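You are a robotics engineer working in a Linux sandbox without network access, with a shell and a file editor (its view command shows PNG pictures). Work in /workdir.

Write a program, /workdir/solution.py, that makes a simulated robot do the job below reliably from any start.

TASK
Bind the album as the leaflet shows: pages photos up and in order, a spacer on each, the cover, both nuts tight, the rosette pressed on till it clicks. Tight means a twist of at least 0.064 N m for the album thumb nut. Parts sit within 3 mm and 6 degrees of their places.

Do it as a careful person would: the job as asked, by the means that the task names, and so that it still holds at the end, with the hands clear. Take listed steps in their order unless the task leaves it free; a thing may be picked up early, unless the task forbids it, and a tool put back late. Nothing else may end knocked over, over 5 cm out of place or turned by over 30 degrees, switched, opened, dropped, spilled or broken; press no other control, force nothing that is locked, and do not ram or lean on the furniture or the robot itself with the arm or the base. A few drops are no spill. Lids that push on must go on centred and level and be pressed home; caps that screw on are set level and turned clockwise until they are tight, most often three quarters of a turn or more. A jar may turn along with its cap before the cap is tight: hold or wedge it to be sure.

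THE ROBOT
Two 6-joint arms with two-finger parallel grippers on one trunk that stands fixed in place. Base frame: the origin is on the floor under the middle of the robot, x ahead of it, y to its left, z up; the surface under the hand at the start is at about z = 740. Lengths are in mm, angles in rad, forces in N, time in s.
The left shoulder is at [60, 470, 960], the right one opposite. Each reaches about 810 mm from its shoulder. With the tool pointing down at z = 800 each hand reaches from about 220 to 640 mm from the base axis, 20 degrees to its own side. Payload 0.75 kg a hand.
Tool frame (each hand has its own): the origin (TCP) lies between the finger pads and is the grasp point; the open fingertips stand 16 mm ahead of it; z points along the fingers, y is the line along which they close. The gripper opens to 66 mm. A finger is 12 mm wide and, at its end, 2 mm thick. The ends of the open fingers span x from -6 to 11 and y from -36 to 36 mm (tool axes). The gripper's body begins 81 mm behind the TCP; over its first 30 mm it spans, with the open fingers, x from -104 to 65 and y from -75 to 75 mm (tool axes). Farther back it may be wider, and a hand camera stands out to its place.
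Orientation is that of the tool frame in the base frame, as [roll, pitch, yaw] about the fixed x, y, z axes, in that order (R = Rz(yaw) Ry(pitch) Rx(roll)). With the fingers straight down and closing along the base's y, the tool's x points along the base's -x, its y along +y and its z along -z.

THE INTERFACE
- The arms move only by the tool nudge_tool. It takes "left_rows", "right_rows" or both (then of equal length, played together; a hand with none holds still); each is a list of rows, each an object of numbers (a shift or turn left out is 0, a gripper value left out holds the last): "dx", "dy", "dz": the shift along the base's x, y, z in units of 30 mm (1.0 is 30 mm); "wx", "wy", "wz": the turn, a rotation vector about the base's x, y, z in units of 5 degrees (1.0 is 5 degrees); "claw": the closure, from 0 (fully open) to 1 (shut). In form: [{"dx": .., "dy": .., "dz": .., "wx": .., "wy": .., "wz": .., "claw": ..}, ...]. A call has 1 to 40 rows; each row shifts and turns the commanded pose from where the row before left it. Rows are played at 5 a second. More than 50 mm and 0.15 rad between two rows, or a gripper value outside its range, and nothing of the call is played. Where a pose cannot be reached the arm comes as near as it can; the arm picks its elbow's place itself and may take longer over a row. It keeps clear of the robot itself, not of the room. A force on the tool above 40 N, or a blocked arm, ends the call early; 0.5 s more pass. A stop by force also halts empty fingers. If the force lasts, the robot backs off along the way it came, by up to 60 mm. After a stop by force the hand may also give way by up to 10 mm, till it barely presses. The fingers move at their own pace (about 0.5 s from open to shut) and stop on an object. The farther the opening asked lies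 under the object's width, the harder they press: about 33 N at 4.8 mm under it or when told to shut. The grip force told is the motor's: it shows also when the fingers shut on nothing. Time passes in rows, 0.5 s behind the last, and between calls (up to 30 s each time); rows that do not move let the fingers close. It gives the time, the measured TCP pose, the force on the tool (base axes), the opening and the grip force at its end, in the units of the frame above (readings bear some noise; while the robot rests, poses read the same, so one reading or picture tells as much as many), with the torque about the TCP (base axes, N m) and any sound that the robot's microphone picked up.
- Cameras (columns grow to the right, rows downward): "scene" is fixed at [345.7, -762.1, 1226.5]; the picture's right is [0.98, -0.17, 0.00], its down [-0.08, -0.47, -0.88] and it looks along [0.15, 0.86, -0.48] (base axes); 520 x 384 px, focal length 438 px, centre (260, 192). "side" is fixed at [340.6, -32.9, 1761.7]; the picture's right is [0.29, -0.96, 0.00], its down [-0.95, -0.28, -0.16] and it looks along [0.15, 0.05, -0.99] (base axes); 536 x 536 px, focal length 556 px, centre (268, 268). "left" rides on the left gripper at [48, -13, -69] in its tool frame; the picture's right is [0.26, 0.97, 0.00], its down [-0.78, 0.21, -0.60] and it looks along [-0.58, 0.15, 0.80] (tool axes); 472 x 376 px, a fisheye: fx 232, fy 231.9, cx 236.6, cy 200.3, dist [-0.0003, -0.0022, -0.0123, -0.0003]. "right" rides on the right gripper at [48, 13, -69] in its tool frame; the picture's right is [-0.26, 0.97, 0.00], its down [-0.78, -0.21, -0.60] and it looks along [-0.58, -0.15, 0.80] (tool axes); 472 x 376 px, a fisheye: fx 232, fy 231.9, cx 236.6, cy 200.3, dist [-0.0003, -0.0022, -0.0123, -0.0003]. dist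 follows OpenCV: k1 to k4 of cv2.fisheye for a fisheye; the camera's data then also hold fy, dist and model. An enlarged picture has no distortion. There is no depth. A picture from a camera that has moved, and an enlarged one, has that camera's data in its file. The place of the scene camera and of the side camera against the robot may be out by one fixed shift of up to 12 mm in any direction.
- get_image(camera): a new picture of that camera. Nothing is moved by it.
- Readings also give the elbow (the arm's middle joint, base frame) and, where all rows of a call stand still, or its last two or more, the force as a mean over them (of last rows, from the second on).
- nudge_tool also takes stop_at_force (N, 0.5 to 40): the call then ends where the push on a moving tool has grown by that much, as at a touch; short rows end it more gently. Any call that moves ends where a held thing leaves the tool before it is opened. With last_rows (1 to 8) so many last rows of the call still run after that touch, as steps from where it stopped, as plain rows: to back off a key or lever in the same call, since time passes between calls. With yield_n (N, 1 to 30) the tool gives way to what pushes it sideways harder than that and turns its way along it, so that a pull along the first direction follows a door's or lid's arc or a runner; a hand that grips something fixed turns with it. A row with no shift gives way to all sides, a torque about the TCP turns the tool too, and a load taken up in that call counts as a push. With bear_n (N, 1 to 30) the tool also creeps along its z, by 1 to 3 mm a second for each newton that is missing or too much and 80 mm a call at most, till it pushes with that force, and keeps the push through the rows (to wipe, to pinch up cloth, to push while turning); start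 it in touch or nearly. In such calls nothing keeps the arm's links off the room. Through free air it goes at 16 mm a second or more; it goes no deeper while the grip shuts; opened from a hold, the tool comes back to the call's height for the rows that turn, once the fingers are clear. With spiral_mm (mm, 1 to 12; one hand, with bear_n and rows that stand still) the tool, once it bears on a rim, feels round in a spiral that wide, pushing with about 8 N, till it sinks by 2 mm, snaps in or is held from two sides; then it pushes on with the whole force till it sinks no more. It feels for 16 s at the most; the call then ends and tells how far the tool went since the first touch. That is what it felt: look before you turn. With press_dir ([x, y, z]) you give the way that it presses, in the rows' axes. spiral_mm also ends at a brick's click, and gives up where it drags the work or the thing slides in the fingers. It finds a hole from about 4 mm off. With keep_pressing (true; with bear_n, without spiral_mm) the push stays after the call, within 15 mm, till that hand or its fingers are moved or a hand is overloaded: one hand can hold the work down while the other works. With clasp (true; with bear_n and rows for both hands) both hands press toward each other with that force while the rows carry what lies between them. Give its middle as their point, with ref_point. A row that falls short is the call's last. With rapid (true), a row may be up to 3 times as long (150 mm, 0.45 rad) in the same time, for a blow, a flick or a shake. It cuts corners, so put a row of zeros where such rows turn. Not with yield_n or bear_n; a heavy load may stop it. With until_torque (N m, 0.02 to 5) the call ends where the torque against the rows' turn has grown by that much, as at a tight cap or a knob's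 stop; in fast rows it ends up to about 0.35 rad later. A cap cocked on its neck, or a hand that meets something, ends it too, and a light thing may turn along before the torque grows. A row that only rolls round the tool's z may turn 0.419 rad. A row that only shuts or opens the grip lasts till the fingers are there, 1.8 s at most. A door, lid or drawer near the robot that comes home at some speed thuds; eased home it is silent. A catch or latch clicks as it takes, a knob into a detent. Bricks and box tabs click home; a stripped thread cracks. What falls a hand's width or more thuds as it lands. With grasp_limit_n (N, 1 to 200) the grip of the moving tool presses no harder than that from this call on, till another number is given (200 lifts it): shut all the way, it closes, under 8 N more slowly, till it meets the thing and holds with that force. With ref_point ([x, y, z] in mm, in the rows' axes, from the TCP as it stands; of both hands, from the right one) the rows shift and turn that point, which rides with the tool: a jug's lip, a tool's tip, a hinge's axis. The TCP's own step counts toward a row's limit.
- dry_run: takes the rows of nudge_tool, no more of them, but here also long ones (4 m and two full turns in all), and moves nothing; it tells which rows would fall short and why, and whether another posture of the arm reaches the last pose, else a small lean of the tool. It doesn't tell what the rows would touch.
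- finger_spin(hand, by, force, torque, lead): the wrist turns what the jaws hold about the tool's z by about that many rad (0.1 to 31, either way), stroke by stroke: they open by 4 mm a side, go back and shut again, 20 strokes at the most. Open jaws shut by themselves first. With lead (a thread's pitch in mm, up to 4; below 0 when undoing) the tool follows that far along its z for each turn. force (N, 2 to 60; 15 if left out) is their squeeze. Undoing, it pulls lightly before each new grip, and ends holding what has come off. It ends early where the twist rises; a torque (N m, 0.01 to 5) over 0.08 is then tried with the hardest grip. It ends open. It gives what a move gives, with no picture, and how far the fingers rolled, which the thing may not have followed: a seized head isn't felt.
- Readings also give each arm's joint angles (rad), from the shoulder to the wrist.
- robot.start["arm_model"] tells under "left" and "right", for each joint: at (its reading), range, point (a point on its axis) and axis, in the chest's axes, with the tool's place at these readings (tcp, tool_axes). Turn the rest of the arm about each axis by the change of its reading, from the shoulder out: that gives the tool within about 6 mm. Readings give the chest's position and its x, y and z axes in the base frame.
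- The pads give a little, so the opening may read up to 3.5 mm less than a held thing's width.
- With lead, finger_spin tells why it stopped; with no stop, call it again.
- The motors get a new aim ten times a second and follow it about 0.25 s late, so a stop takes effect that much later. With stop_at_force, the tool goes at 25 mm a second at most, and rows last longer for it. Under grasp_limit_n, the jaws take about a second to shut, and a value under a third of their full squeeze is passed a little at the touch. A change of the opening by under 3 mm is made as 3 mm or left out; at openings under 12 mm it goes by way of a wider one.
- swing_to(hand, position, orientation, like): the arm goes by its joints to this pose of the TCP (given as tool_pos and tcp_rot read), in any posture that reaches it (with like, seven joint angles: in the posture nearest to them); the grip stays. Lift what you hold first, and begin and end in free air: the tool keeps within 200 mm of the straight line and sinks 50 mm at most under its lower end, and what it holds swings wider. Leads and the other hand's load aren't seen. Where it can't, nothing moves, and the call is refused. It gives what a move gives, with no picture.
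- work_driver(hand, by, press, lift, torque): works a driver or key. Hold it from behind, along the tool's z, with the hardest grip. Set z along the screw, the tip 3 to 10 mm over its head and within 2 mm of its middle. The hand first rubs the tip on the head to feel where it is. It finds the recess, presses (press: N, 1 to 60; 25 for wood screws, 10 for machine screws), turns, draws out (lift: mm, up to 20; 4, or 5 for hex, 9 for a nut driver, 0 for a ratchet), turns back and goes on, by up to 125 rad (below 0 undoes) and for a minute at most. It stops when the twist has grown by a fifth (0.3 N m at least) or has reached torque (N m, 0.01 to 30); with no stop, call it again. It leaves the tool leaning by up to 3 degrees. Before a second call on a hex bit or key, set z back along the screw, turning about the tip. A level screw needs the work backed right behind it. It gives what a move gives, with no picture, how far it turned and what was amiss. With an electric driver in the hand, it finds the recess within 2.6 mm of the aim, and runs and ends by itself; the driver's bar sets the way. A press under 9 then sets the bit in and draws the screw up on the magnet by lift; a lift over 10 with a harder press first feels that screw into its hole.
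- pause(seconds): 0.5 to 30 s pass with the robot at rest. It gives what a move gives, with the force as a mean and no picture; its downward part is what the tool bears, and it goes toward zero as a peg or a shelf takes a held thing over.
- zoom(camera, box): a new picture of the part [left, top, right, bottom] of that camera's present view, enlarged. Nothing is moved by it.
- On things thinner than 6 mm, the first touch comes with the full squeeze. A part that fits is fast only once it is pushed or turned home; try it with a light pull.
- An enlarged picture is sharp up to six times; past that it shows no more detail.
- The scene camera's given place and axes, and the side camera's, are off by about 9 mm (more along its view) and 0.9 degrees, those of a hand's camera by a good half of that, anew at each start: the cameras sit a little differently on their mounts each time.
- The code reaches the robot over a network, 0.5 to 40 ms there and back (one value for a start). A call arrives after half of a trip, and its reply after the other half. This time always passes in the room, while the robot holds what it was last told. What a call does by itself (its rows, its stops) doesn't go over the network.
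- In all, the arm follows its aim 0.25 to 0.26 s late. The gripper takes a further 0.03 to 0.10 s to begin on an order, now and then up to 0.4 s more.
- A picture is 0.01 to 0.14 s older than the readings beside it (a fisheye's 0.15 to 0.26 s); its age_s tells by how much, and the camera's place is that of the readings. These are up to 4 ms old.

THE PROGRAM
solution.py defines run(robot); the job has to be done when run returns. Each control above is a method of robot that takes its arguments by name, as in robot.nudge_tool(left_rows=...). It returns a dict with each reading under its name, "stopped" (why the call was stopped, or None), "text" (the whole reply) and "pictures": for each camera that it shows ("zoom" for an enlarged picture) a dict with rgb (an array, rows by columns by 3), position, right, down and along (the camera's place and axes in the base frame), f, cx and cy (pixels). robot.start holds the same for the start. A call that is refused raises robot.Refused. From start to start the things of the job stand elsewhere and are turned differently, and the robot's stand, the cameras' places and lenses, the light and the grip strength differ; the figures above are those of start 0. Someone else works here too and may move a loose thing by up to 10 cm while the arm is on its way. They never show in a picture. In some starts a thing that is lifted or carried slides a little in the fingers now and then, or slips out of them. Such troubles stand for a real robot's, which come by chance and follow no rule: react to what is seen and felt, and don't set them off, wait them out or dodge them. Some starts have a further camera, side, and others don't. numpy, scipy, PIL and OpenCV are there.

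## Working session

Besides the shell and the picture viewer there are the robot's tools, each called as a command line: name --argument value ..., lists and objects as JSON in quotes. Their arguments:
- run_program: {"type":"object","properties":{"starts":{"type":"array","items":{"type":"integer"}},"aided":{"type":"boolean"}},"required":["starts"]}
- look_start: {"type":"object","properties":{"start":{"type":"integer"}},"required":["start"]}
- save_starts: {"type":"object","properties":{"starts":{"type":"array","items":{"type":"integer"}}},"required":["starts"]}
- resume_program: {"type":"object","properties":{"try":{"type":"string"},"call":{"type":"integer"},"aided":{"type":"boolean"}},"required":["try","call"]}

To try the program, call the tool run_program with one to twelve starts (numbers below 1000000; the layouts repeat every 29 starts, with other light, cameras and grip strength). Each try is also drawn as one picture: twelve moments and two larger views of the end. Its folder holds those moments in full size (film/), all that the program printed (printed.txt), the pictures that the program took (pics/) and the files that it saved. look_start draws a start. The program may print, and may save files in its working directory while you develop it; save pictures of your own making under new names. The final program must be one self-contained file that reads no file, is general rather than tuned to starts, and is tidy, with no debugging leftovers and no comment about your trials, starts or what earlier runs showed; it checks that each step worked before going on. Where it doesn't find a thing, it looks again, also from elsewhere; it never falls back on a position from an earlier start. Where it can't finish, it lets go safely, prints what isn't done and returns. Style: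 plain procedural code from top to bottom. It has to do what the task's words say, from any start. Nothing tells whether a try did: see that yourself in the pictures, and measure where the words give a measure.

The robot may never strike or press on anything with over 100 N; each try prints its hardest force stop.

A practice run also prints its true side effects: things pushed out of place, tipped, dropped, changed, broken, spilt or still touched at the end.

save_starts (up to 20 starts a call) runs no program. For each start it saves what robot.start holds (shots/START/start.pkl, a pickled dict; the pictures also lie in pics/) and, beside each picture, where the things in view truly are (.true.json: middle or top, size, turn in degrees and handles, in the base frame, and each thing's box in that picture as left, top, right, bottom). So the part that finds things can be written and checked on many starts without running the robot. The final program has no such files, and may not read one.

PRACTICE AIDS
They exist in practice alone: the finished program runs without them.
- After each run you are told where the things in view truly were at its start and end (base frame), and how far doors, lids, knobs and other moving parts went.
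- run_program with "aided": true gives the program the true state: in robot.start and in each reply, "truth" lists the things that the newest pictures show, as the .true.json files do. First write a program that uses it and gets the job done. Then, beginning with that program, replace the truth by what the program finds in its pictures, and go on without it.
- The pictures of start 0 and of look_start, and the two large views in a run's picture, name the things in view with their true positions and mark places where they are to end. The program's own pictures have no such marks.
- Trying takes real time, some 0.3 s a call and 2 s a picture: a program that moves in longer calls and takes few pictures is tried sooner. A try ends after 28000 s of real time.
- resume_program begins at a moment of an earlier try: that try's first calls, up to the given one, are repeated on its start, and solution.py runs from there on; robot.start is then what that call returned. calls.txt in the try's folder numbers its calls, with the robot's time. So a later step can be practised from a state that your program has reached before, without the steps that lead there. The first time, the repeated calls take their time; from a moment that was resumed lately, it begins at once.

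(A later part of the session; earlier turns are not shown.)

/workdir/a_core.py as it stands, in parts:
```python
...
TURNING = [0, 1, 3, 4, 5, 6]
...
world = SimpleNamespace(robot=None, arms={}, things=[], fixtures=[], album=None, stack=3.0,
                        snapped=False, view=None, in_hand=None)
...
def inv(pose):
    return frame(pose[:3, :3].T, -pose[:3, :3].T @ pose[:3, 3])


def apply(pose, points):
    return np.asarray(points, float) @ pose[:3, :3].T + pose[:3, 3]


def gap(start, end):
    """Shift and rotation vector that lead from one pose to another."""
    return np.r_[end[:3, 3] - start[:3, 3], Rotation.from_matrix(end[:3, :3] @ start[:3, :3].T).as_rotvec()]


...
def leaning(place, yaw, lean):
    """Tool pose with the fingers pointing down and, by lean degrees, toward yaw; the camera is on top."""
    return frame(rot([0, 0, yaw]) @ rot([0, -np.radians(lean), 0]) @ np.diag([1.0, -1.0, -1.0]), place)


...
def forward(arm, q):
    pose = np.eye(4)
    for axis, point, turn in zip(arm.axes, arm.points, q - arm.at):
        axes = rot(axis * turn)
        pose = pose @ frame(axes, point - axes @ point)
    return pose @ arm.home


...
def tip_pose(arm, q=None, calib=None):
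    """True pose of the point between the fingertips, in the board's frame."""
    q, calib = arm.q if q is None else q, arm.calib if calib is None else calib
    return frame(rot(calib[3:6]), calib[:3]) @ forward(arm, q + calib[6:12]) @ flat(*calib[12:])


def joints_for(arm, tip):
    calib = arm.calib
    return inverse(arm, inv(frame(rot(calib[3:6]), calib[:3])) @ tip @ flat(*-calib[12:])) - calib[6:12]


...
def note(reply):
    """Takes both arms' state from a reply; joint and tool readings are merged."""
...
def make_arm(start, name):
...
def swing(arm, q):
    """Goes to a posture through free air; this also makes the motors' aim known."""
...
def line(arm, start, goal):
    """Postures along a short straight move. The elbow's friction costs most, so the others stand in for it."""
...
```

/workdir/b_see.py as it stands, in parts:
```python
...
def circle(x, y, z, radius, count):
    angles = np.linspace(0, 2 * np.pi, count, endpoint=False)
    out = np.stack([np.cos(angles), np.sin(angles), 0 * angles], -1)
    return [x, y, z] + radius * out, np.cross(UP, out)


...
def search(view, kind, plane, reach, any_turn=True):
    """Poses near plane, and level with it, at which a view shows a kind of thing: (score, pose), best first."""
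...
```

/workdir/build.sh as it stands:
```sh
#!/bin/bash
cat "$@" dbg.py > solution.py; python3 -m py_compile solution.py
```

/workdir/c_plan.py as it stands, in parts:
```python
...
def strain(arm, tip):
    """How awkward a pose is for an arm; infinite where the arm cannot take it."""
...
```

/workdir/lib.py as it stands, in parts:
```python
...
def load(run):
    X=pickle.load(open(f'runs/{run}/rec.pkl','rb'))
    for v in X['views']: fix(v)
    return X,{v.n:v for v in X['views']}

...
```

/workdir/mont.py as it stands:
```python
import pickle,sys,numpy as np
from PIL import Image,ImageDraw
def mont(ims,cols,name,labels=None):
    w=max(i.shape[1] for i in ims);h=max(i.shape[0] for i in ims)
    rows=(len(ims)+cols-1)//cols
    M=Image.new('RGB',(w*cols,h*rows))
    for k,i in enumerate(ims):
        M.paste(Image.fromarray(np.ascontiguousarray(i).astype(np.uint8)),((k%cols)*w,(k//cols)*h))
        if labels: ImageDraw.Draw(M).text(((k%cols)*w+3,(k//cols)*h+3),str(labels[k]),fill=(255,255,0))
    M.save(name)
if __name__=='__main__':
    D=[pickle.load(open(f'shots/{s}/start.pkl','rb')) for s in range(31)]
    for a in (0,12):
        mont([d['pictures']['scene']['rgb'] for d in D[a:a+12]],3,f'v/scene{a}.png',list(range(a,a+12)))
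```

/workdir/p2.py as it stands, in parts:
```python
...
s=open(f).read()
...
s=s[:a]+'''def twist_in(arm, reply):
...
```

```bash
cd /workdir && cat > t102.py <<'EOF'
import re,sys,numpy as np,cv2
runs=sys.argv[1:];W,Hh=640,140
img=np.full((Hh*len(runs),2*W,3),255,np.uint8)
def pl(r,k,x,y,lo,hi,c,line=True):
    P=[(int(k*W+a*64),int(r*Hh+(hi-b)/(hi-lo)*Hh)) for a,b in zip(x,np.clip(y,lo,hi)) if np.isfinite(b)]
    for p in P: cv2.circle(img,p,2,c,-1)
    if line: cv2.polylines(img,[np.array(P)],False,c,1)
for r,run in enumerate(runs):
    k=0;T=[];H=[];tot=0
    for l in open('runs/%s/printed.txt'%run):
        m=re.search(r' turn ([\d.]+) \[.*?\] ([\d.]+) ([\d.-]+) ([\d.-]+) ([\d.]+) (.*)',l)
        if m:
            tot+=float(m[1])/360
            n=re.findall(r'\[ *(\d+) +(-?\d+) +(\d+)\] (-?\d+) (\d+)',m[6])
            n=[x for x in n if int(x[2])>775 and (int(x[0])>int(n[-1][0]))==(k==0)]
            T.append((tot,float(m[4]),float(m[3]),float(n[0][3]) if n else np.nan))
        m=re.search(r' nut ([\d.]+) \[.*?\] ([\d.]+) strayed',l)
        if m: H.append((tot,float(m[2])))
        if 'CHECKPOINT screw_on' in l:
            T=np.array(T);H=np.array(H)
            cv2.rectangle(img,(k*W,r*Hh),(k*W+W,r*Hh+Hh),(0,0,0))
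            for t in range(10): cv2.line(img,(k*W+t*64,r*Hh),(k*W+t*64,r*Hh+Hh),(220,220,220))
            pl(r,k,[0,10],[0,0],-.3,.4,(200,200,200))
            pl(r,k,T[:,0],T[:,1],-.3,.4,(255,0,0))
            d=(-np.diff(T[:,3])+180)%360-180
            pl(r,k,T[1:,0],np.where(abs(d)>90,np.nan,d)/150,-.3,.4,(0,160,0),False)
            pl(r,k,H[:,0],H[:,1],29,38,(0,0,255))
            cv2.putText(img,'%s n%d F%.0f'%(run[4:],k,np.median(T[:,2])),(k*W+470,r*Hh+14),0,.45,(0,0,0))
            k+=1;T=[];H=[];tot=0
cv2.imwrite('v/a.png',img)
EOF
python3 t102.py 039_start{10,14,15,17,18,20,21}; grep -l "robot's body" runs/*/printed.txt; cat > t103.py <<'EOF'
from lib import *
for run in sys.argv[1:]:
    X=pickle.load(open(f'runs/{run}/rec.pkl','rb'))
    A={n:make_arm(X['start'],n) for n in ('left','right')}
    def wrist(a,q): return apply(forward(a,q)@inv(a.home),a.points[4])
    for i,(k,kw,r) in enumerate(X['rec']):
        if 'left_joint angles' not in r: continue
        t=r.get('text','')
        for n,a in A.items():
            q=np.array(r[n+'_joint angles'])[TURNING];w=wrist(a,q)
            if (n+'_rows' in kw or kw.get('hand')==n) and ("robot's body" in t or w[0]<215 and abs(w[1])<200 and w[2]<1050):
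                print(run,i+1,k,n,len(kw.get(n+'_rows',[])),'BODY' if "robot's body" in t else '',r['stopped'],'tcp',np.array(r[n+'_tool_pos']).round(),'wrist',w.round(),q)
EOF
python3 t103.py 039_start17 038_start17 | head -50
```

```text
runs/032_start16/printed.txt
runs/038_start17/printed.txt
runs/039_start17/printed.txt
039_start17 1 swing_to right 0  None tcp [ 261. -193.  861.] wrist [ 163. -189. 1035.] [ 1.22  0.11  2.27 -0.76  0.75 -1.35]
039_start17 2 nudge_tool right 2  None tcp [ 261. -193.  861.] wrist [ 163. -189. 1035.] [ 1.22  0.11  2.27 -0.76  0.75 -1.35]
039_start17 13 swing_to left 0  None tcp [262. 193. 862.] wrist [ 164.  188. 1035.] [ 1.22  0.11  2.26 -0.75  0.76 -1.36]
039_start17 14 nudge_tool left 2  None tcp [262. 193. 862.] wrist [ 164.  188. 1035.] [ 1.22  0.11  2.26 -0.76  0.76 -1.36]
039_start17 390 nudge_tool left 18 BODY None tcp [330.  19. 789.] wrist [231.  16. 963.] [ 1.21  0.73  1.48 -0.66  0.87 -1.44]
039_start17 393 nudge_tool left 13 BODY None tcp [331.  20. 789.] wrist [231.  16. 962.] [ 1.21  0.74  1.48 -0.67  0.87 -1.44]
039_start17 394 nudge_tool left 22 BODY None tcp [329.  23. 790.] wrist [231.  16. 964.] [ 1.21  0.73  1.48 -0.66  0.89 -1.46]
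039_start17 395 nudge_tool left 23 BODY None tcp [328.  26. 790.] wrist [231.  16. 964.] [ 1.21  0.73  1.48 -0.65  0.9  -1.47]
039_start17 396 nudge_tool left 23 BODY None tcp [328.  32. 789.] wrist [231.  16. 963.] [ 1.21  0.73  1.48 -0.64  0.93 -1.5 ]
039_start17 403 nudge_tool left 7 BODY None tcp [333.  16. 755.] wrist [235.  17. 929.] [ 1.2   0.81  1.47 -0.7   0.79 -1.38]
038_start17 1 swing_to right 0  None tcp [ 261. -193.  861.] wrist [ 163. -189. 1035.] [ 1.22  0.11  2.27 -0.76  0.75 -1.35]
038_start17 2 nudge_tool right 2  None tcp [ 261. -193.  861.] wrist [ 163. -189. 1035.] [ 1.22  0.11  2.27 -0.76  0.75 -1.35]
038_start17 13 swing_to left 0  None tcp [262. 192. 861.] wrist [ 163.  188. 1035.] [ 1.22  0.11  2.27 -0.76  0.75 -1.35]
038_start17 14 nudge_tool left 2  None tcp [262. 192. 861.] wrist [ 162.  188. 1035.] [ 1.22  0.11  2.27 -0.77  0.75 -1.35]
038_start17 56 nudge_tool left 24 BODY None tcp [333.  18. 789.] wrist [235.  15. 962.] [ 1.2   0.74  1.47 -0.66  0.86 -1.45]
038_start17 60 nudge_tool left 11 BODY None tcp [334.  16. 785.] wrist [235.  15. 959.] [ 1.2   0.75  1.47 -0.67  0.85 -1.42]
038_start17 61 nudge_tool left 20 BODY None tcp [334.  20. 785.] wrist [235.  15. 959.] [ 1.2   0.75  1.47 -0.67  0.87 -1.43]
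038_start17 62 nudge_tool left 20 BODY None tcp [334.  19. 788.] wrist [236.  14. 962.] [ 1.2   0.75  1.46 -0.66  0.88 -1.44]
038_start17 63 nudge_tool left 21 BODY None tcp [333.  22. 787.] wrist [236.  13. 962.] [ 1.2   0.75  1.45 -0.64  0.9  -1.44]
038_start17 69 nudge_tool left 13 BODY None tcp [334.  13. 788.] wrist [234.  14. 961.] [ 1.21  0.74  1.46 -0.67  0.85 -1.42]
038_start17 70 nudge_tool left 22 BODY None tcp [334.  14. 788.] wrist [234.  14. 960.] [ 1.21  0.75  1.46 -0.67  0.85 -1.42]
038_start17 71 nudge_tool left 22 BODY None tcp [334.  11. 790.] wrist [234.  14. 962.] [ 1.21  0.74  1.47 -0.67  0.84 -1.42]
038_start17 72 nudge_tool left 23 BODY None tcp [332.  11. 788.] wrist [233.  14. 961.] [ 1.21  0.74  1.46 -0.67  0.84 -1.42]
```

View /workdir/v/a.png

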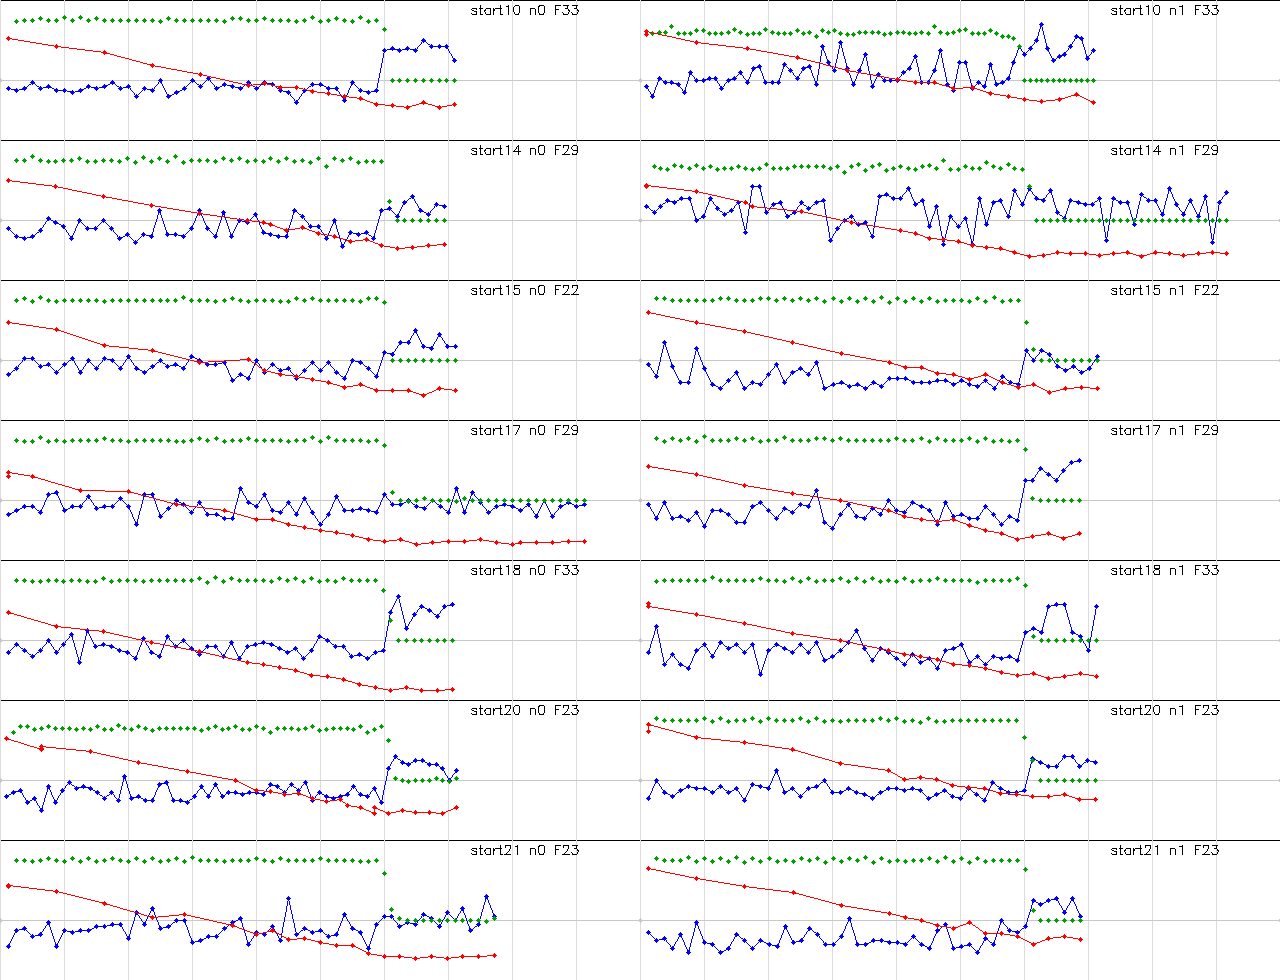

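```bash
cd /workdir && cat > t104.py <<'EOF'
from lib import *
run=sys.argv[1];lo,hi=map(int,sys.argv[2:4])
X=pickle.load(open(f'runs/{run}/rec.pkl','rb'))
A={n:make_arm(X['start'],n) for n in ('left','right')}
for i,(k,kw,r) in enumerate(X['rec']):
    if lo<=i+1<=hi and k=='nudge_tool' and kw.get('grasp_limit_n')==200:
        n='left' if 'left_rows' in kw else 'right';a=A[n]
        q=np.array(r[n+'_joint angles'])[TURNING]
        F,T=np.array(r[n+'_force']),np.array(r[n+'_torque']);tcp=forward(a,q)[:3,3]
        tau=[]
        for j in range(6):
            qq=a.at.copy();qq[:j]=q[:j];M=forward(a,qq)@inv(a.home)
            ax=M[:3,:3]@a.axes[j];p=apply(M,a.points[j])
            tau.append(ax@(T+np.cross((tcp-p)/1000,F)))
        nut=[(t['centre'],t['yaw']) for t in r['truth'] if 'nut' in t['name'] and t['centre'][2]>770]
        print(i+1,n[0],F,T,'tau',np.array(tau),r[n+'_opening'],nut,q if i+1>hi-3 else '')
EOF
python3 t104.py 039_start17 490 560; echo; python3 t104.py 039_start17 700 736
```

```text
491 l [ 6.2 -5.7 -1. ] [0.29 0.14 0.04] tau [ 0.26 -0.48 -2.07 -0.09 -1.06 -0.04] 16.8 [([547.0, 68.0, 785.0], 40.0)] 
494 l [ 7.3 -6.3 -2.5] [0.26 0.14 0.02] tau [ 0.14  0.26 -1.92 -0.1  -1.13 -0.05] 17.1 [([547.0, 68.0, 785.0], -5.0)] 
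496 l [ 5.8 -6.  -2.4] [0.2  0.2  0.02] tau [ 0.59  0.42 -1.53  0.05 -0.93 -0.01] 16.8 [([547.0, 68.0, 785.0], -49.0)] 
499 l [ 8.1 -7.  -2.4] [ 0.2   0.16 -0.03] tau [ 0.21 -0.01 -2.33 -0.08 -1.37 -0.06] 17.1 [([547.0, 68.0, 785.0], -94.0)] 
501 l [ 6.8 -6.5 -2.3] [0.21 0.21 0.04] tau [ 0.41  0.18 -1.9   0.03 -1.11  0.01] 16.8 [([547.0, 68.0, 785.0], -139.0)] 
504 l [ 6.5 -5.5 -1.7] [ 0.22  0.18 -0.01] tau [ 0.1  -0.06 -1.84 -0.08 -1.02 -0.05] 17.1 [([547.0, 68.0, 785.0], 174.0)] 
506 l [ 6.2 -4.7 -2.1] [ 0.25  0.19 -0.06] tau [-0.12  0.34 -1.44 -0.15 -0.83 -0.1 ] 16.8 [([547.0, 68.0, 784.0], 130.0)] 
509 l [ 6.4 -6.1  0.3] [0.28 0.19 0.  ] tau [ 0.42 -1.31 -2.62 -0.07 -1.23 -0.06] 17.1 [([547.0, 67.0, 785.0], 83.0)] 
511 l [ 4.2 -4.8  0. ] [0.2  0.12 0.08] tau [ 0.57 -0.83 -1.82  0.04 -0.88  0.02] 16.8 [([547.0, 67.0, 784.0], 38.0)] 
514 l [ 3.1 -2.8 -3.8] [-0.05 -0.18 -0.01] tau [ 0.14  1.51 -0.15 -0.05 -0.51 -0.04] 16.8 [([547.0, 67.0, 784.0], -7.0)] 
516 l [ 8.1 -8.  -2.7] [0.28 0.16 0.03] tau [ 0.63  0.07 -2.41 -0.03 -1.4  -0.04] 16.8 [([547.0, 68.0, 784.0], -52.0)] 
519 l [ 7.3 -6.3 -3.3] [0.17 0.11 0.  ] tau [ 0.16  0.65 -1.73 -0.06 -1.15 -0.04] 17.1 [([547.0, 67.0, 784.0], -97.0)] 
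521 l [ 3.8 -4.  -2.4] [ 0.02 -0.13  0.  ] tau [ 0.43  0.5  -0.99 -0.03 -0.8  -0.05] 16.8 [([547.0, 67.0, 784.0], -141.0)] 
524 l [ 3.3 -1.4 -3.2] [-0.06 -0.13 -0.05] tau [-0.58  1.29 -0.09 -0.15 -0.4  -0.06] 17.1 [([547.0, 67.0, 784.0], 174.0)] 
526 l [ 8.3 -7.3 -3.6] [0.2  0.15 0.08] tau [ 0.16  0.65 -2.02 -0.01 -1.31  0.03] 16.8 [([547.0, 68.0, 783.0], 133.0)] 
529 l [ 9.6 -9.5 -2.3] [0.19 0.08 0.04] tau [ 0.75 -0.59 -3.31  0.   -1.92 -0.02] 16.8 [([547.0, 68.0, 783.0], 127.0)] 
531 l [ 9.4 -8.2 -3.1] [0.22 0.1  0.05] tau [ 0.19  0.09 -2.67 -0.08 -1.63 -0.02] 16.8 [([547.0, 68.0, 783.0], 127.0)] 
534 l [11.1 -9.  -5. ] [0.18 0.14 0.04] tau [-0.07  1.   -2.55 -0.07 -1.74  0.  ] 16.8 [([547.0, 68.0, 784.0], 128.0)] 
536 l [ 8.  -7.6 -4.8] [ 0.08 -0.06  0.03] tau [ 0.49  1.18 -1.8  -0.02 -1.42 -0.02] 16.8 [([547.0, 68.0, 784.0], 128.0)] 
539 l [ 9.9 -9.2 -3.1] [0.21 0.08 0.03] tau [ 0.5  -0.09 -3.03 -0.06 -1.83 -0.04] 16.8 [([547.0, 68.0, 783.0], 127.0)] 
541 l [10.  -8.9 -1.7] [0.22 0.1  0.07] tau [ 0.28 -0.92 -3.45 -0.07 -1.92 -0.  ] 16.8 [([547.0, 68.0, 784.0], 127.0)] 
544 l [10.6 -9.7 -3.6] [0.21 0.13 0.03] tau [ 0.47  0.12 -3.07 -0.03 -1.9  -0.02] 16.8 [([547.0, 68.0, 784.0], 127.0)] 
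546 l [10.8 -9.2 -3. ] [0.19 0.1  0.  ] tau [ 0.17 -0.27 -3.28 -0.11 -1.96 -0.05] 16.8 [([547.0, 68.0, 783.0], 127.0)] 
549 l [11.3 -9.7 -4.3] [0.2  0.11 0.12] tau [ 0.14  0.5  -2.98 -0.03 -1.9   0.05] 16.2 [([546.0, 71.0, 785.0], 128.0)] 
551 l [ 9.7 -8.8 -1.3] [0.24 0.1  0.02] tau [ 0.4  -1.09 -3.49 -0.1  -1.89 -0.05] 16.8 [([547.0, 68.0, 784.0], 127.0)] 
554 l [11.  -9.2 -2.9] [0.17 0.17 0.06] tau [ 0.03 -0.35 -3.35 -0.04 -1.95  0.03] 16.8 [([547.0, 68.0, 784.0], 127.0)] 
556 l [11.6 -9.7 -3.2] [0.19 0.16 0.03] tau [ 0.07 -0.24 -3.47 -0.08 -2.04 -0.01] 16.8 [([547.0, 68.0, 784.0], 127.0)] 
559 l [ 9.1 -9.1 -4.5] [0.25 0.09 0.03] tau [ 0.77  0.91 -2.29 -0.02 -1.55 -0.05] 16.8 [([547.0, 68.0, 784.0], 127.0)] [ 0.7   0.83  1.26 -0.1   0.52 -2.86]

702 l [ 3.2 -3.5 -1.1] [ 0.28  0.13 -0.01] tau [ 0.16  0.13 -1.06 -0.1  -0.41 -0.08] 16.8 [([468.0, 65.0, 784.0], -57.0), ([548.0, 65.0, 783.0], 128.0)] 
704 l [ 2.8 -3.6 -1.7] [ 0.01 -0.04 -0.01] tau [ 0.36  0.19 -1.1  -0.01 -0.64 -0.03] 17.1 [([468.0, 65.0, 784.0], -103.0), ([548.0, 65.0, 783.0], 128.0)] 
707 l [ 2.8 -3.7  0.7] [0.31 0.13 0.02] tau [ 0.36 -0.84 -1.59 -0.09 -0.55 -0.06] 16.8 [([468.0, 65.0, 784.0], -147.0), ([548.0, 65.0, 783.0], 128.0)] 
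709 l [ 3.8 -4.8 -0.7] [0.33 0.06 0.01] tau [ 0.43 -0.33 -1.7  -0.13 -0.7  -0.1 ] 17.1 [([468.0, 65.0, 784.0], 168.0), ([548.0, 65.0, 783.0], 128.0)] 
712 l [ 4.  -4.7 -1. ] [0.27 0.08 0.01] tau [ 0.31 -0.2  -1.66 -0.1  -0.71 -0.07] 16.8 [([468.0, 65.0, 784.0], 124.0), ([548.0, 65.0, 783.0], 128.0)] 
714 l [ 3.1 -4.5 -0.1] [0.31 0.07 0.02] tau [ 0.57 -0.56 -1.65 -0.09 -0.65 -0.08] 17.1 [([468.0, 65.0, 784.0], 79.0), ([548.0, 65.0, 783.0], 128.0)] 
717 l [ 4.4 -5.  -2.7] [0.28 0.09 0.19] tau [ 0.09  0.7  -1.25  0.02 -0.59  0.08] 16.8 [([468.0, 65.0, 783.0], 41.0), ([548.0, 65.0, 783.0], 128.0)] 
719 l [ 5.8 -7.1 -1.7] [0.3  0.09 0.2 ] tau [ 0.39 -0.25 -2.45  0.03 -1.1   0.08] 16.8 [([468.0, 66.0, 783.0], 40.0), ([548.0, 65.0, 783.0], 128.0)] 
722 l [ 6.2 -6.1 -2.9] [0.17 0.08 0.21] tau [-0.19  0.39 -2.01  0.04 -0.98  0.14] 16.8 [([468.0, 66.0, 784.0], 40.0), ([548.0, 65.0, 784.0], 128.0)] 
724 l [ 6.8 -7.4 -3.5] [0.27 0.12 0.21] tau [ 0.1   0.61 -2.19  0.04 -1.07  0.11] 16.8 [([468.0, 66.0, 784.0], 40.0), ([548.0, 65.0, 784.0], 128.0)] 
727 l [ 5.6 -7.2 -2.6] [0.28 0.1  0.19] tau [ 0.51  0.27 -2.14  0.06 -1.02  0.09] 16.8 [([468.0, 66.0, 783.0], 40.0), ([548.0, 65.0, 783.0], 128.0)] 
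729 l [ 6.9 -7.5 -2.7] [0.23 0.1  0.22] tau [ 0.08  0.1  -2.55  0.04 -1.2   0.13] 16.8 [([468.0, 66.0, 783.0], 40.0), ([548.0, 65.0, 783.0], 128.0)] 
732 l [ 5.4 -6.8 -3.6] [-0.12 -0.12  0.18] tau [ 0.44  0.46 -2.09  0.15 -1.28  0.16] 16.8 [([468.0, 67.0, 784.0], 40.0), ([548.0, 66.0, 784.0], 128.0)] 
734 l [ 5.  -5.3 -4.1] [-0.1  -0.14  0.21] tau [-0.04  0.97 -1.43  0.11 -0.98  0.17] 16.8 [([468.0, 67.0, 784.0], 40.0), ([548.0, 66.0, 784.0], 128.0)] [ 0.79  0.67  1.59 -0.14  0.35 -2.81]
```

```bash
cd /workdir && cat > e8.py <<'EOF'


def run(robot):
    world.robot = robot
    world.arms = {name: make_arm(robot.start, name) for name in ('right', 'left')}
    note(robot.start)
    out = []
    for name in ('left', 'right'):
        arm = world.arms[name]
        other = world.arms['right' if name == 'left' else 'left']
        swing(other, joints_for(other, leaning([320, other.side * 290, 110], 0, 5)))
        swing(arm, joints_for(arm, leaning([430, arm.side * 60, 60], 0, 25)))
        for z, y, yaw, lean in itertools.product((0, 60, 140), (-70, 0, 70, 140, 210), (-45, 0, 45), (10, 25, 40)):
            if name == 'right' and (z != 0 or lean != 25): continue
            tips = [leaning([x, arm.side * y, z], np.radians(yaw), lean) for x in range(440, 200, -8)]
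            pose, rows = forward(arm, arm.aim), []
            for t in tips:
                p = forward(arm, joints_for(arm, t)); s = gap(pose, p); pose = p
                rows.append(dict(zip(('dx', 'dy', 'dz', 'wx', 'wy', 'wz'), np.r_[s[:3] / 30, np.degrees(s[3:]) / 5].tolist())))
            try: text = robot.dry_run(**{name + '_rows': rows})['text']
            except robot.Refused as e: text = 'REFUSED %s' % e
            out.append((name, z, y, yaw, lean, [joints_for(arm, t) for t in tips], text))
    print(out[13][-1][:700])
    pickle.dump((robot.start, out), open('dry.pkl', 'wb'))
EOF
./build.sh a_core.py b_see.py c_plan.py d_work.py e8.py; python3 t103.py 032_start16 2>&1 | grep BODY | head -5
```

```text
(no output)
```

run_program --starts '[17]' --aided true

```text
start 17: the program ran to its end; ended at 11 s after 154 calls; force stops 0; side effects: none; picture: runs/040_start17/film.png
truly, at the start (base frame, mm): red album page middle [635.0, 295.0, 755.0], turned -90.0 degrees; spacer strip middle [480.0, -100.0, 754.0], turned -90.0 degrees; cream album page middle [480.0, 205.0, 755.0], turned -90.0 degrees; spacer strip middle [480.0, -148.0, 754.0], turned -90.0 degrees; green album page middle [480.0, 385.0, 755.0], turned -90.0 degrees; spacer strip middle [480.0, -196.0, 754.0], turned -90.0 degrees; pink album page middle [635.0, 205.0, 755.0], turned -90.0 degrees; spacer strip middle [480.0, -244.0, 754.0], turned -90.0 degrees; blue album page middle [480.0, 295.0, 755.0], turned -90.0 degrees; spacer strip middle [480.0, -292.0, 754.0], turned -90.0 degrees; album front cover middle [635.0, -105.0, 757.0], turned -90.0 degrees; album thumb nut middle [412.0, -53.0, 752.0], turned 23.0 degrees; album thumb nut middle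 [341.0, 13.0, 746.0], turned 116.0 degrees; red rosette middle [668.0, -275.0, 752.0], turned 60.0 degrees; album back cover middle [505.0, 50.0, 765.0], turned -90.0 degrees; brown project board middle [560.0, 50.0, 746.0], turned -90.0 degrees
truly, at the end (base frame, mm): red album page middle [635.0, 295.0, 755.0], turned -90.0 degrees; spacer strip middle [480.0, -100.0, 754.0], turned -90.0 degrees; cream album page middle [480.0, 205.0, 755.0], turned -90.0 degrees; spacer strip middle [480.0, -148.0, 754.0], turned -90.0 degrees; green album page middle [480.0, 385.0, 755.0], turned -90.0 degrees; spacer strip middle [480.0, -196.0, 754.0], turned -90.0 degrees; pink album page middle [635.0, 205.0, 755.0], turned -90.0 degrees; spacer strip middle [480.0, -244.0, 754.0], turned -90.0 degrees; blue album page middle [480.0, 295.0, 755.0], turned -90.0 degrees; spacer strip middle [480.0, -292.0, 754.0], turned -90.0 degrees; album front cover middle [635.0, -105.0, 757.0], turned -90.0 degrees; album thumb nut middle [412.0, -53.0, 752.0], turned 23.0 degrees; album thumb nut middle [341.0, 13.0, 746.0], turned 116.0 degrees; red rosette middle [668.0, -275.0, 752.0], turned 60.0 degrees; album back cover middle [505.0, 50.0, 765.0], turned -90.0 degrees; brown project board middle [560.0, 50.0, 746.0], turned -90.0 degrees
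ort by 9.0 mm and 0.0 rad; no clear posture reaches the last pose from here)
   [call 153 dry_run] right hand would fall short: row 14, 15, 16, 17, 18, 19, 20, 21, 22, 23, 24, 25, 26, 27, 28, 29, 30 (row 14: the arm would meet the robot's body; short by 3.0 mm and 0.0 rad; no clear posture reaches the last pose from here; it does with the tool turned by [0.0, 0.524, 0.0] rad about the base axes)
   [call 154 dry_run] right hand would fall short: row 1, 2, 3, 4, 5, 6, 7, 8, 9, 10, 11, 12, 19, 20, 21, 22, 23, 24, 25, 26, 27, 28, 29, 30 (row 1: joint 6 at its end (1 is at the shoulder); short by 29.0 mm and 0.14 rad; no clear posture reaches the last pose from here)
left hand would fall short: row 15, 16, 17, 18, 19, 20, 21, 22, 23, 24, 25, 26, 27, 28, 29, 30 (row 15: the arm would meet the robot's body; short by 11.0 mm and 0.0 rad; no clear posture reaches the last pose from here; it does with the tool turned by [0.0, 0.524, 0.0] rad about the base axes)
calls 154 real 27 23:40 23:40 
.........................................................................................................................................................................................................................................................................................................................................................................................................................................................................................................................................................................................................................................................................................................................................................................................................................................................................................................................................................................................................................................................................................................................................................................................................................................................................................................................................................................................................................................................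...................................................................................................
```

```bash
cd /workdir && cat > t105.py <<'EOF'
from lib import *
import re
start,out=pickle.load(open('runs/040_start17/dry.pkl','rb'))
A={n:make_arm(start,n) for n in ('left','right')}
exec(open('d_work.py').read())
for name,z,y,yaw,lean,Q,text in out:
    a=A[name]
    m=re.search(r'\(row (\d+): ([^;]*); short by ([\d.]+)',text)
    def wrist(q): return apply(forward(a,q)@inv(a.home),a.points[4])
    if not m: print(name,z,y,yaw,lean,'free to',wrist(Q[-1]).round(), 'r',np.hypot(*wrist(Q[-1])[:2]).round());continue
    i=int(m[1])-1
    if 'body' not in m[2]: continue
    w=wrist(Q[i]);print(name,z,y,yaw,lean,'x',440-8*i,'wrist',w.round(),'r',np.hypot(*w[:2]).round(),'+',m[3],'strain %.1f'%strain(a,tip_pose(a,Q[i])))
EOF
python3 t105.py | grep -v "strain inf" | awk '{print}' | head -120
```

```text
left 0 -70 -45 25 x 296 wrist [231.  -5. 940.] r 232.0 + 9.0 strain 0.0
left 0 -70 -45 40 x 304 wrist [206.  28. 909.] r 208.0 + 11.0 strain 0.1
left 0 0 -45 10 x 264 wrist [237.  27. 957.] r 239.0 + 6.0 strain 0.0
left 0 0 -45 25 x 296 wrist [231.  65. 940.] r 240.0 + 9.0 strain 0.0
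left 0 0 -45 40 x 304 wrist [206.  98. 909.] r 228.0 + 11.0 strain 0.5
left 0 0 0 10 x 288 wrist [250.   0. 957.] r 250.0 + 10.0 strain 0.0
left 0 0 0 25 x 328 wrist [237.   0. 940.] r 237.0 + 11.0 strain 0.0
left 0 0 0 40 x 344 wrist [206.   0. 909.] r 206.0 + 7.0 strain 0.0
left 0 70 -45 10 x 264 wrist [237.  97. 957.] r 256.0 + 6.0 strain 0.0
left 0 70 -45 25 x 296 wrist [231. 135. 940.] r 268.0 + 9.0 strain 1.0
left 0 70 0 10 x 288 wrist [250.  70. 957.] r 260.0 + 10.0 strain 0.0
left 0 70 0 25 x 328 wrist [237.  70. 940.] r 247.0 + 11.0 strain 0.0
left 0 70 0 40 x 344 wrist [206.  70. 909.] r 217.0 + 7.0 strain 0.0
left 0 70 45 10 x 264 wrist [237.  43. 957.] r 241.0 + 4.0 strain 0.0
left 0 70 45 25 x 296 wrist [231.   5. 940.] r 231.0 + 9.0 strain 0.0
left 0 70 45 40 x 304 wrist [206. -28. 909.] r 208.0 + 11.0 strain 0.0
left 0 140 0 10 x 288 wrist [250. 140. 957.] r 286.0 + 9.0 strain 0.0
left 0 140 0 25 x 336 wrist [245. 140. 940.] r 282.0 + 3.0 strain 0.0
left 0 140 0 40 x 344 wrist [206. 140. 909.] r 249.0 + 6.0 strain 0.0
left 0 140 45 10 x 264 wrist [237. 113. 957.] r 263.0 + 4.0 strain 0.0
left 0 140 45 25 x 296 wrist [231.  75. 940.] r 243.0 + 9.0 strain 0.0
left 0 140 45 40 x 304 wrist [206.  42. 909.] r 210.0 + 11.0 strain 0.0
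left 0 210 0 10 x 288 wrist [250. 210. 957.] r 326.0 + 11.0 strain 0.0
left 0 210 0 25 x 336 wrist [245. 210. 940.] r 322.0 + 3.0 strain 0.0
left 0 210 0 40 x 344 wrist [206. 210. 909.] r 294.0 + 8.0 strain 0.0
left 0 210 45 10 x 264 wrist [237. 183. 957.] r 299.0 + 4.0 strain 0.0
left 0 210 45 25 x 296 wrist [231. 145. 940.] r 273.0 + 9.0 strain 0.0
left 0 210 45 40 x 304 wrist [206. 112. 909.] r 235.0 + 11.0 strain 0.0
left 60 -70 -45 10 x 224 wrist [ 197.  -43. 1017.] r 202.0 + 4.0 strain 0.0
left 60 -70 -45 25 x 232 wrist [ 167.   -5. 1000.] r 168.0 + 8.0 strain 0.0
left 60 -70 -45 40 x 304 wrist [206.  28. 969.] r 208.0 + 10.0 strain 0.0
left 60 -70 0 10 free to [ 170.  -70. 1017.] r 184.0
left 60 -70 0 25 x 208 wrist [ 117.  -70. 1000.] r 136.0 + 4.0 strain 0.0
left 60 -70 0 40 x 344 wrist [206. -70. 969.] r 217.0 + 6.0 strain 0.0
left 60 -70 45 10 x 224 wrist [ 197.  -97. 1017.] r 220.0 + 4.0 strain 0.0
left 60 0 -45 10 x 216 wrist [ 189.   27. 1017.] r 191.0 + 11.0 strain 0.0
left 60 0 -45 25 x 232 wrist [ 167.   65. 1000.] r 180.0 + 8.0 strain 0.0
left 60 0 -45 40 x 304 wrist [206.  98. 969.] r 228.0 + 10.0 strain 0.4
left 60 0 0 10 free to [ 170.    0. 1017.] r 170.0
left 60 0 0 25 x 208 wrist [ 117.    0. 1000.] r 117.0 + 4.0 strain 0.0
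left 60 0 0 40 x 344 wrist [206.   0. 969.] r 206.0 + 7.0 strain 0.0
left 60 0 45 10 x 216 wrist [ 189.  -27. 1017.] r 191.0 + 11.0 strain 0.0
left 60 0 45 25 x 232 wrist [ 167.  -65. 1000.] r 179.0 + 8.0 strain 0.0
left 60 70 -45 25 x 232 wrist [ 167.  135. 1000.] r 215.0 + 8.0 strain 0.0
left 60 70 -45 40 x 304 wrist [206. 168. 969.] r 266.0 + 10.0 strain 1.1
left 60 70 0 10 free to [ 170.   70. 1017.] r 184.0
left 60 70 0 25 free to [ 117.   70. 1000.] r 136.0
left 60 70 0 40 x 344 wrist [206.  70. 969.] r 217.0 + 7.0 strain 0.0
left 60 70 45 10 x 216 wrist [ 189.   43. 1017.] r 194.0 + 11.0 strain 0.0
left 60 70 45 25 x 232 wrist [ 167.    5. 1000.] r 167.0 + 8.0 strain 0.0
left 60 70 45 40 x 304 wrist [206. -28. 969.] r 208.0 + 9.0 strain 0.0
left 60 140 0 10 free to [ 170.  140. 1017.] r 220.0
left 60 140 0 25 x 208 wrist [ 117.  140. 1000.] r 182.0 + 4.0 strain 0.0
left 60 140 0 40 x 344 wrist [206. 140. 969.] r 249.0 + 7.0 strain 0.0
left 60 140 45 10 x 216 wrist [ 189.  113. 1017.] r 220.0 + 11.0 strain 0.0
left 60 140 45 25 x 232 wrist [ 167.   75. 1000.] r 184.0 + 8.0 strain 0.0
left 60 140 45 40 x 304 wrist [206.  42. 969.] r 210.0 + 9.0 strain 0.0
left 60 210 0 10 free to [ 170.  210. 1017.] r 270.0
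left 60 210 0 25 x 208 wrist [ 117.  210. 1000.] r 240.0 + 4.0 strain 0.0
left 60 210 0 40 x 344 wrist [206. 210. 969.] r 294.0 + 8.0 strain 0.0
left 60 210 45 10 x 216 wrist [ 189.  183. 1017.] r 263.0 + 11.0 strain 0.0
left 60 210 45 25 x 232 wrist [ 167.  145. 1000.] r 222.0 + 8.0 strain 0.0
left 60 210 45 40 x 304 wrist [206. 112. 969.] r 235.0 + 9.0 strain 0.0
left 140 -70 -45 10 free to [ 181.  -43. 1097.] r 186.0
left 140 -70 -45 25 free to [ 143.   -5. 1080.] r 144.0
left 140 -70 -45 40 free to [ 110.   28. 1049.] r 114.0
left 140 -70 0 10 free to [ 170.  -70. 1097.] r 184.0
left 140 -70 0 25 free to [ 117.  -70. 1080.] r 136.0
left 140 -70 0 40 free to [  70.  -70. 1049.] r 99.0
left 140 -70 45 10 free to [ 181.  -97. 1097.] r 205.0
left 140 -70 45 25 free to [ 141. -119. 1077.] r 185.0
left 140 -70 45 40 free to [ 107. -128. 1044.] r 167.0
left 140 0 -45 10 free to [ 181.   27. 1097.] r 183.0
left 140 0 -45 25 free to [ 143.   65. 1080.] r 157.0
left 140 0 -45 40 free to [ 110.   98. 1049.] r 147.0
left 140 0 0 10 free to [ 170.    0. 1097.] r 170.0
left 140 0 0 25 free to [ 117.    0. 1080.] r 117.0
left 140 0 0 40 free to [  70.    0. 1049.] r 70.0
left 140 0 45 10 free to [ 181.  -27. 1097.] r 183.0
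left 140 0 45 25 free to [ 143.  -65. 1080.] r 157.0
left 140 0 45 40 free to [ 110.  -98. 1049.] r 147.0
left 140 70 -45 25 free to [ 143.  135. 1080.] r 197.0
left 140 70 -45 40 free to [ 110.  168. 1049.] r 201.0
left 140 70 0 10 free to [ 170.   70. 1097.] r 184.0
left 140 70 0 25 free to [ 117.   70. 1080.] r 136.0
left 140 70 0 40 free to [  70.   70. 1049.] r 99.0
left 140 70 45 10 free to [ 181.   43. 1097.] r 186.0
left 140 70 45 25 free to [ 143.    5. 1080.] r 143.0
left 140 70 45 40 free to [ 110.  -28. 1049.] r 114.0
left 140 140 0 10 free to [ 170.  140. 1097.] r 220.0
left 140 140 0 25 free to [ 117.  140. 1080.] r 182.0
left 140 140 0 40 free to [  70.  140. 1049.] r 156.0
left 140 140 45 10 free to [ 181.  113. 1097.] r 213.0
left 140 140 45 25 free to [ 143.   75. 1080.] r 162.0
left 140 140 45 40 free to [ 110.   42. 1049.] r 118.0
left 140 210 0 10 free to [ 170.  210. 1097.] r 270.0
left 140 210 0 25 free to [ 117.  210. 1080.] r 240.0
left 140 210 0 40 free to [  70.  210. 1049.] r 221.0
left 140 210 45 10 free to [ 181.  183. 1097.] r 257.0
left 140 210 45 25 free to [ 143.  145. 1080.] r 204.0
left 140 210 45 40 free to [ 110.  112. 1049.] r 157.0
right 0 -70 45 25 x 296 wrist [231.   5. 940.] r 231.0 + 9.0 strain 0.0
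right 0 0 0 25 x 328 wrist [236.   0. 940.] r 236.0 + 11.0 strain 0.0
right 0 0 45 25 x 296 wrist [231. -65. 940.] r 240.0 + 9.0 strain 0.0
right 0 70 -45 25 x 296 wrist [231.  -5. 940.] r 231.0 + 9.0 strain 0.0
right 0 70 0 25 x 328 wrist [236. -70. 940.] r 247.0 + 11.0 strain 0.0
right 0 70 45 25 x 296 wrist [ 231. -135.  940.] r 268.0 + 9.0 strain 1.0
right 0 140 -45 25 x 296 wrist [231. -75. 940.] r 243.0 + 9.0 strain 0.0
right 0 140 0 25 x 336 wrist [ 244. -140.  940.] r 282.0 + 3.0 strain 0.0
right 0 210 -45 25 x 296 wrist [ 231. -145.  940.] r 273.0 + 9.0 strain 0.0
right 0 210 0 25 x 336 wrist [ 244. -210.  940.] r 322.0 + 3.0 strain 0.0
```

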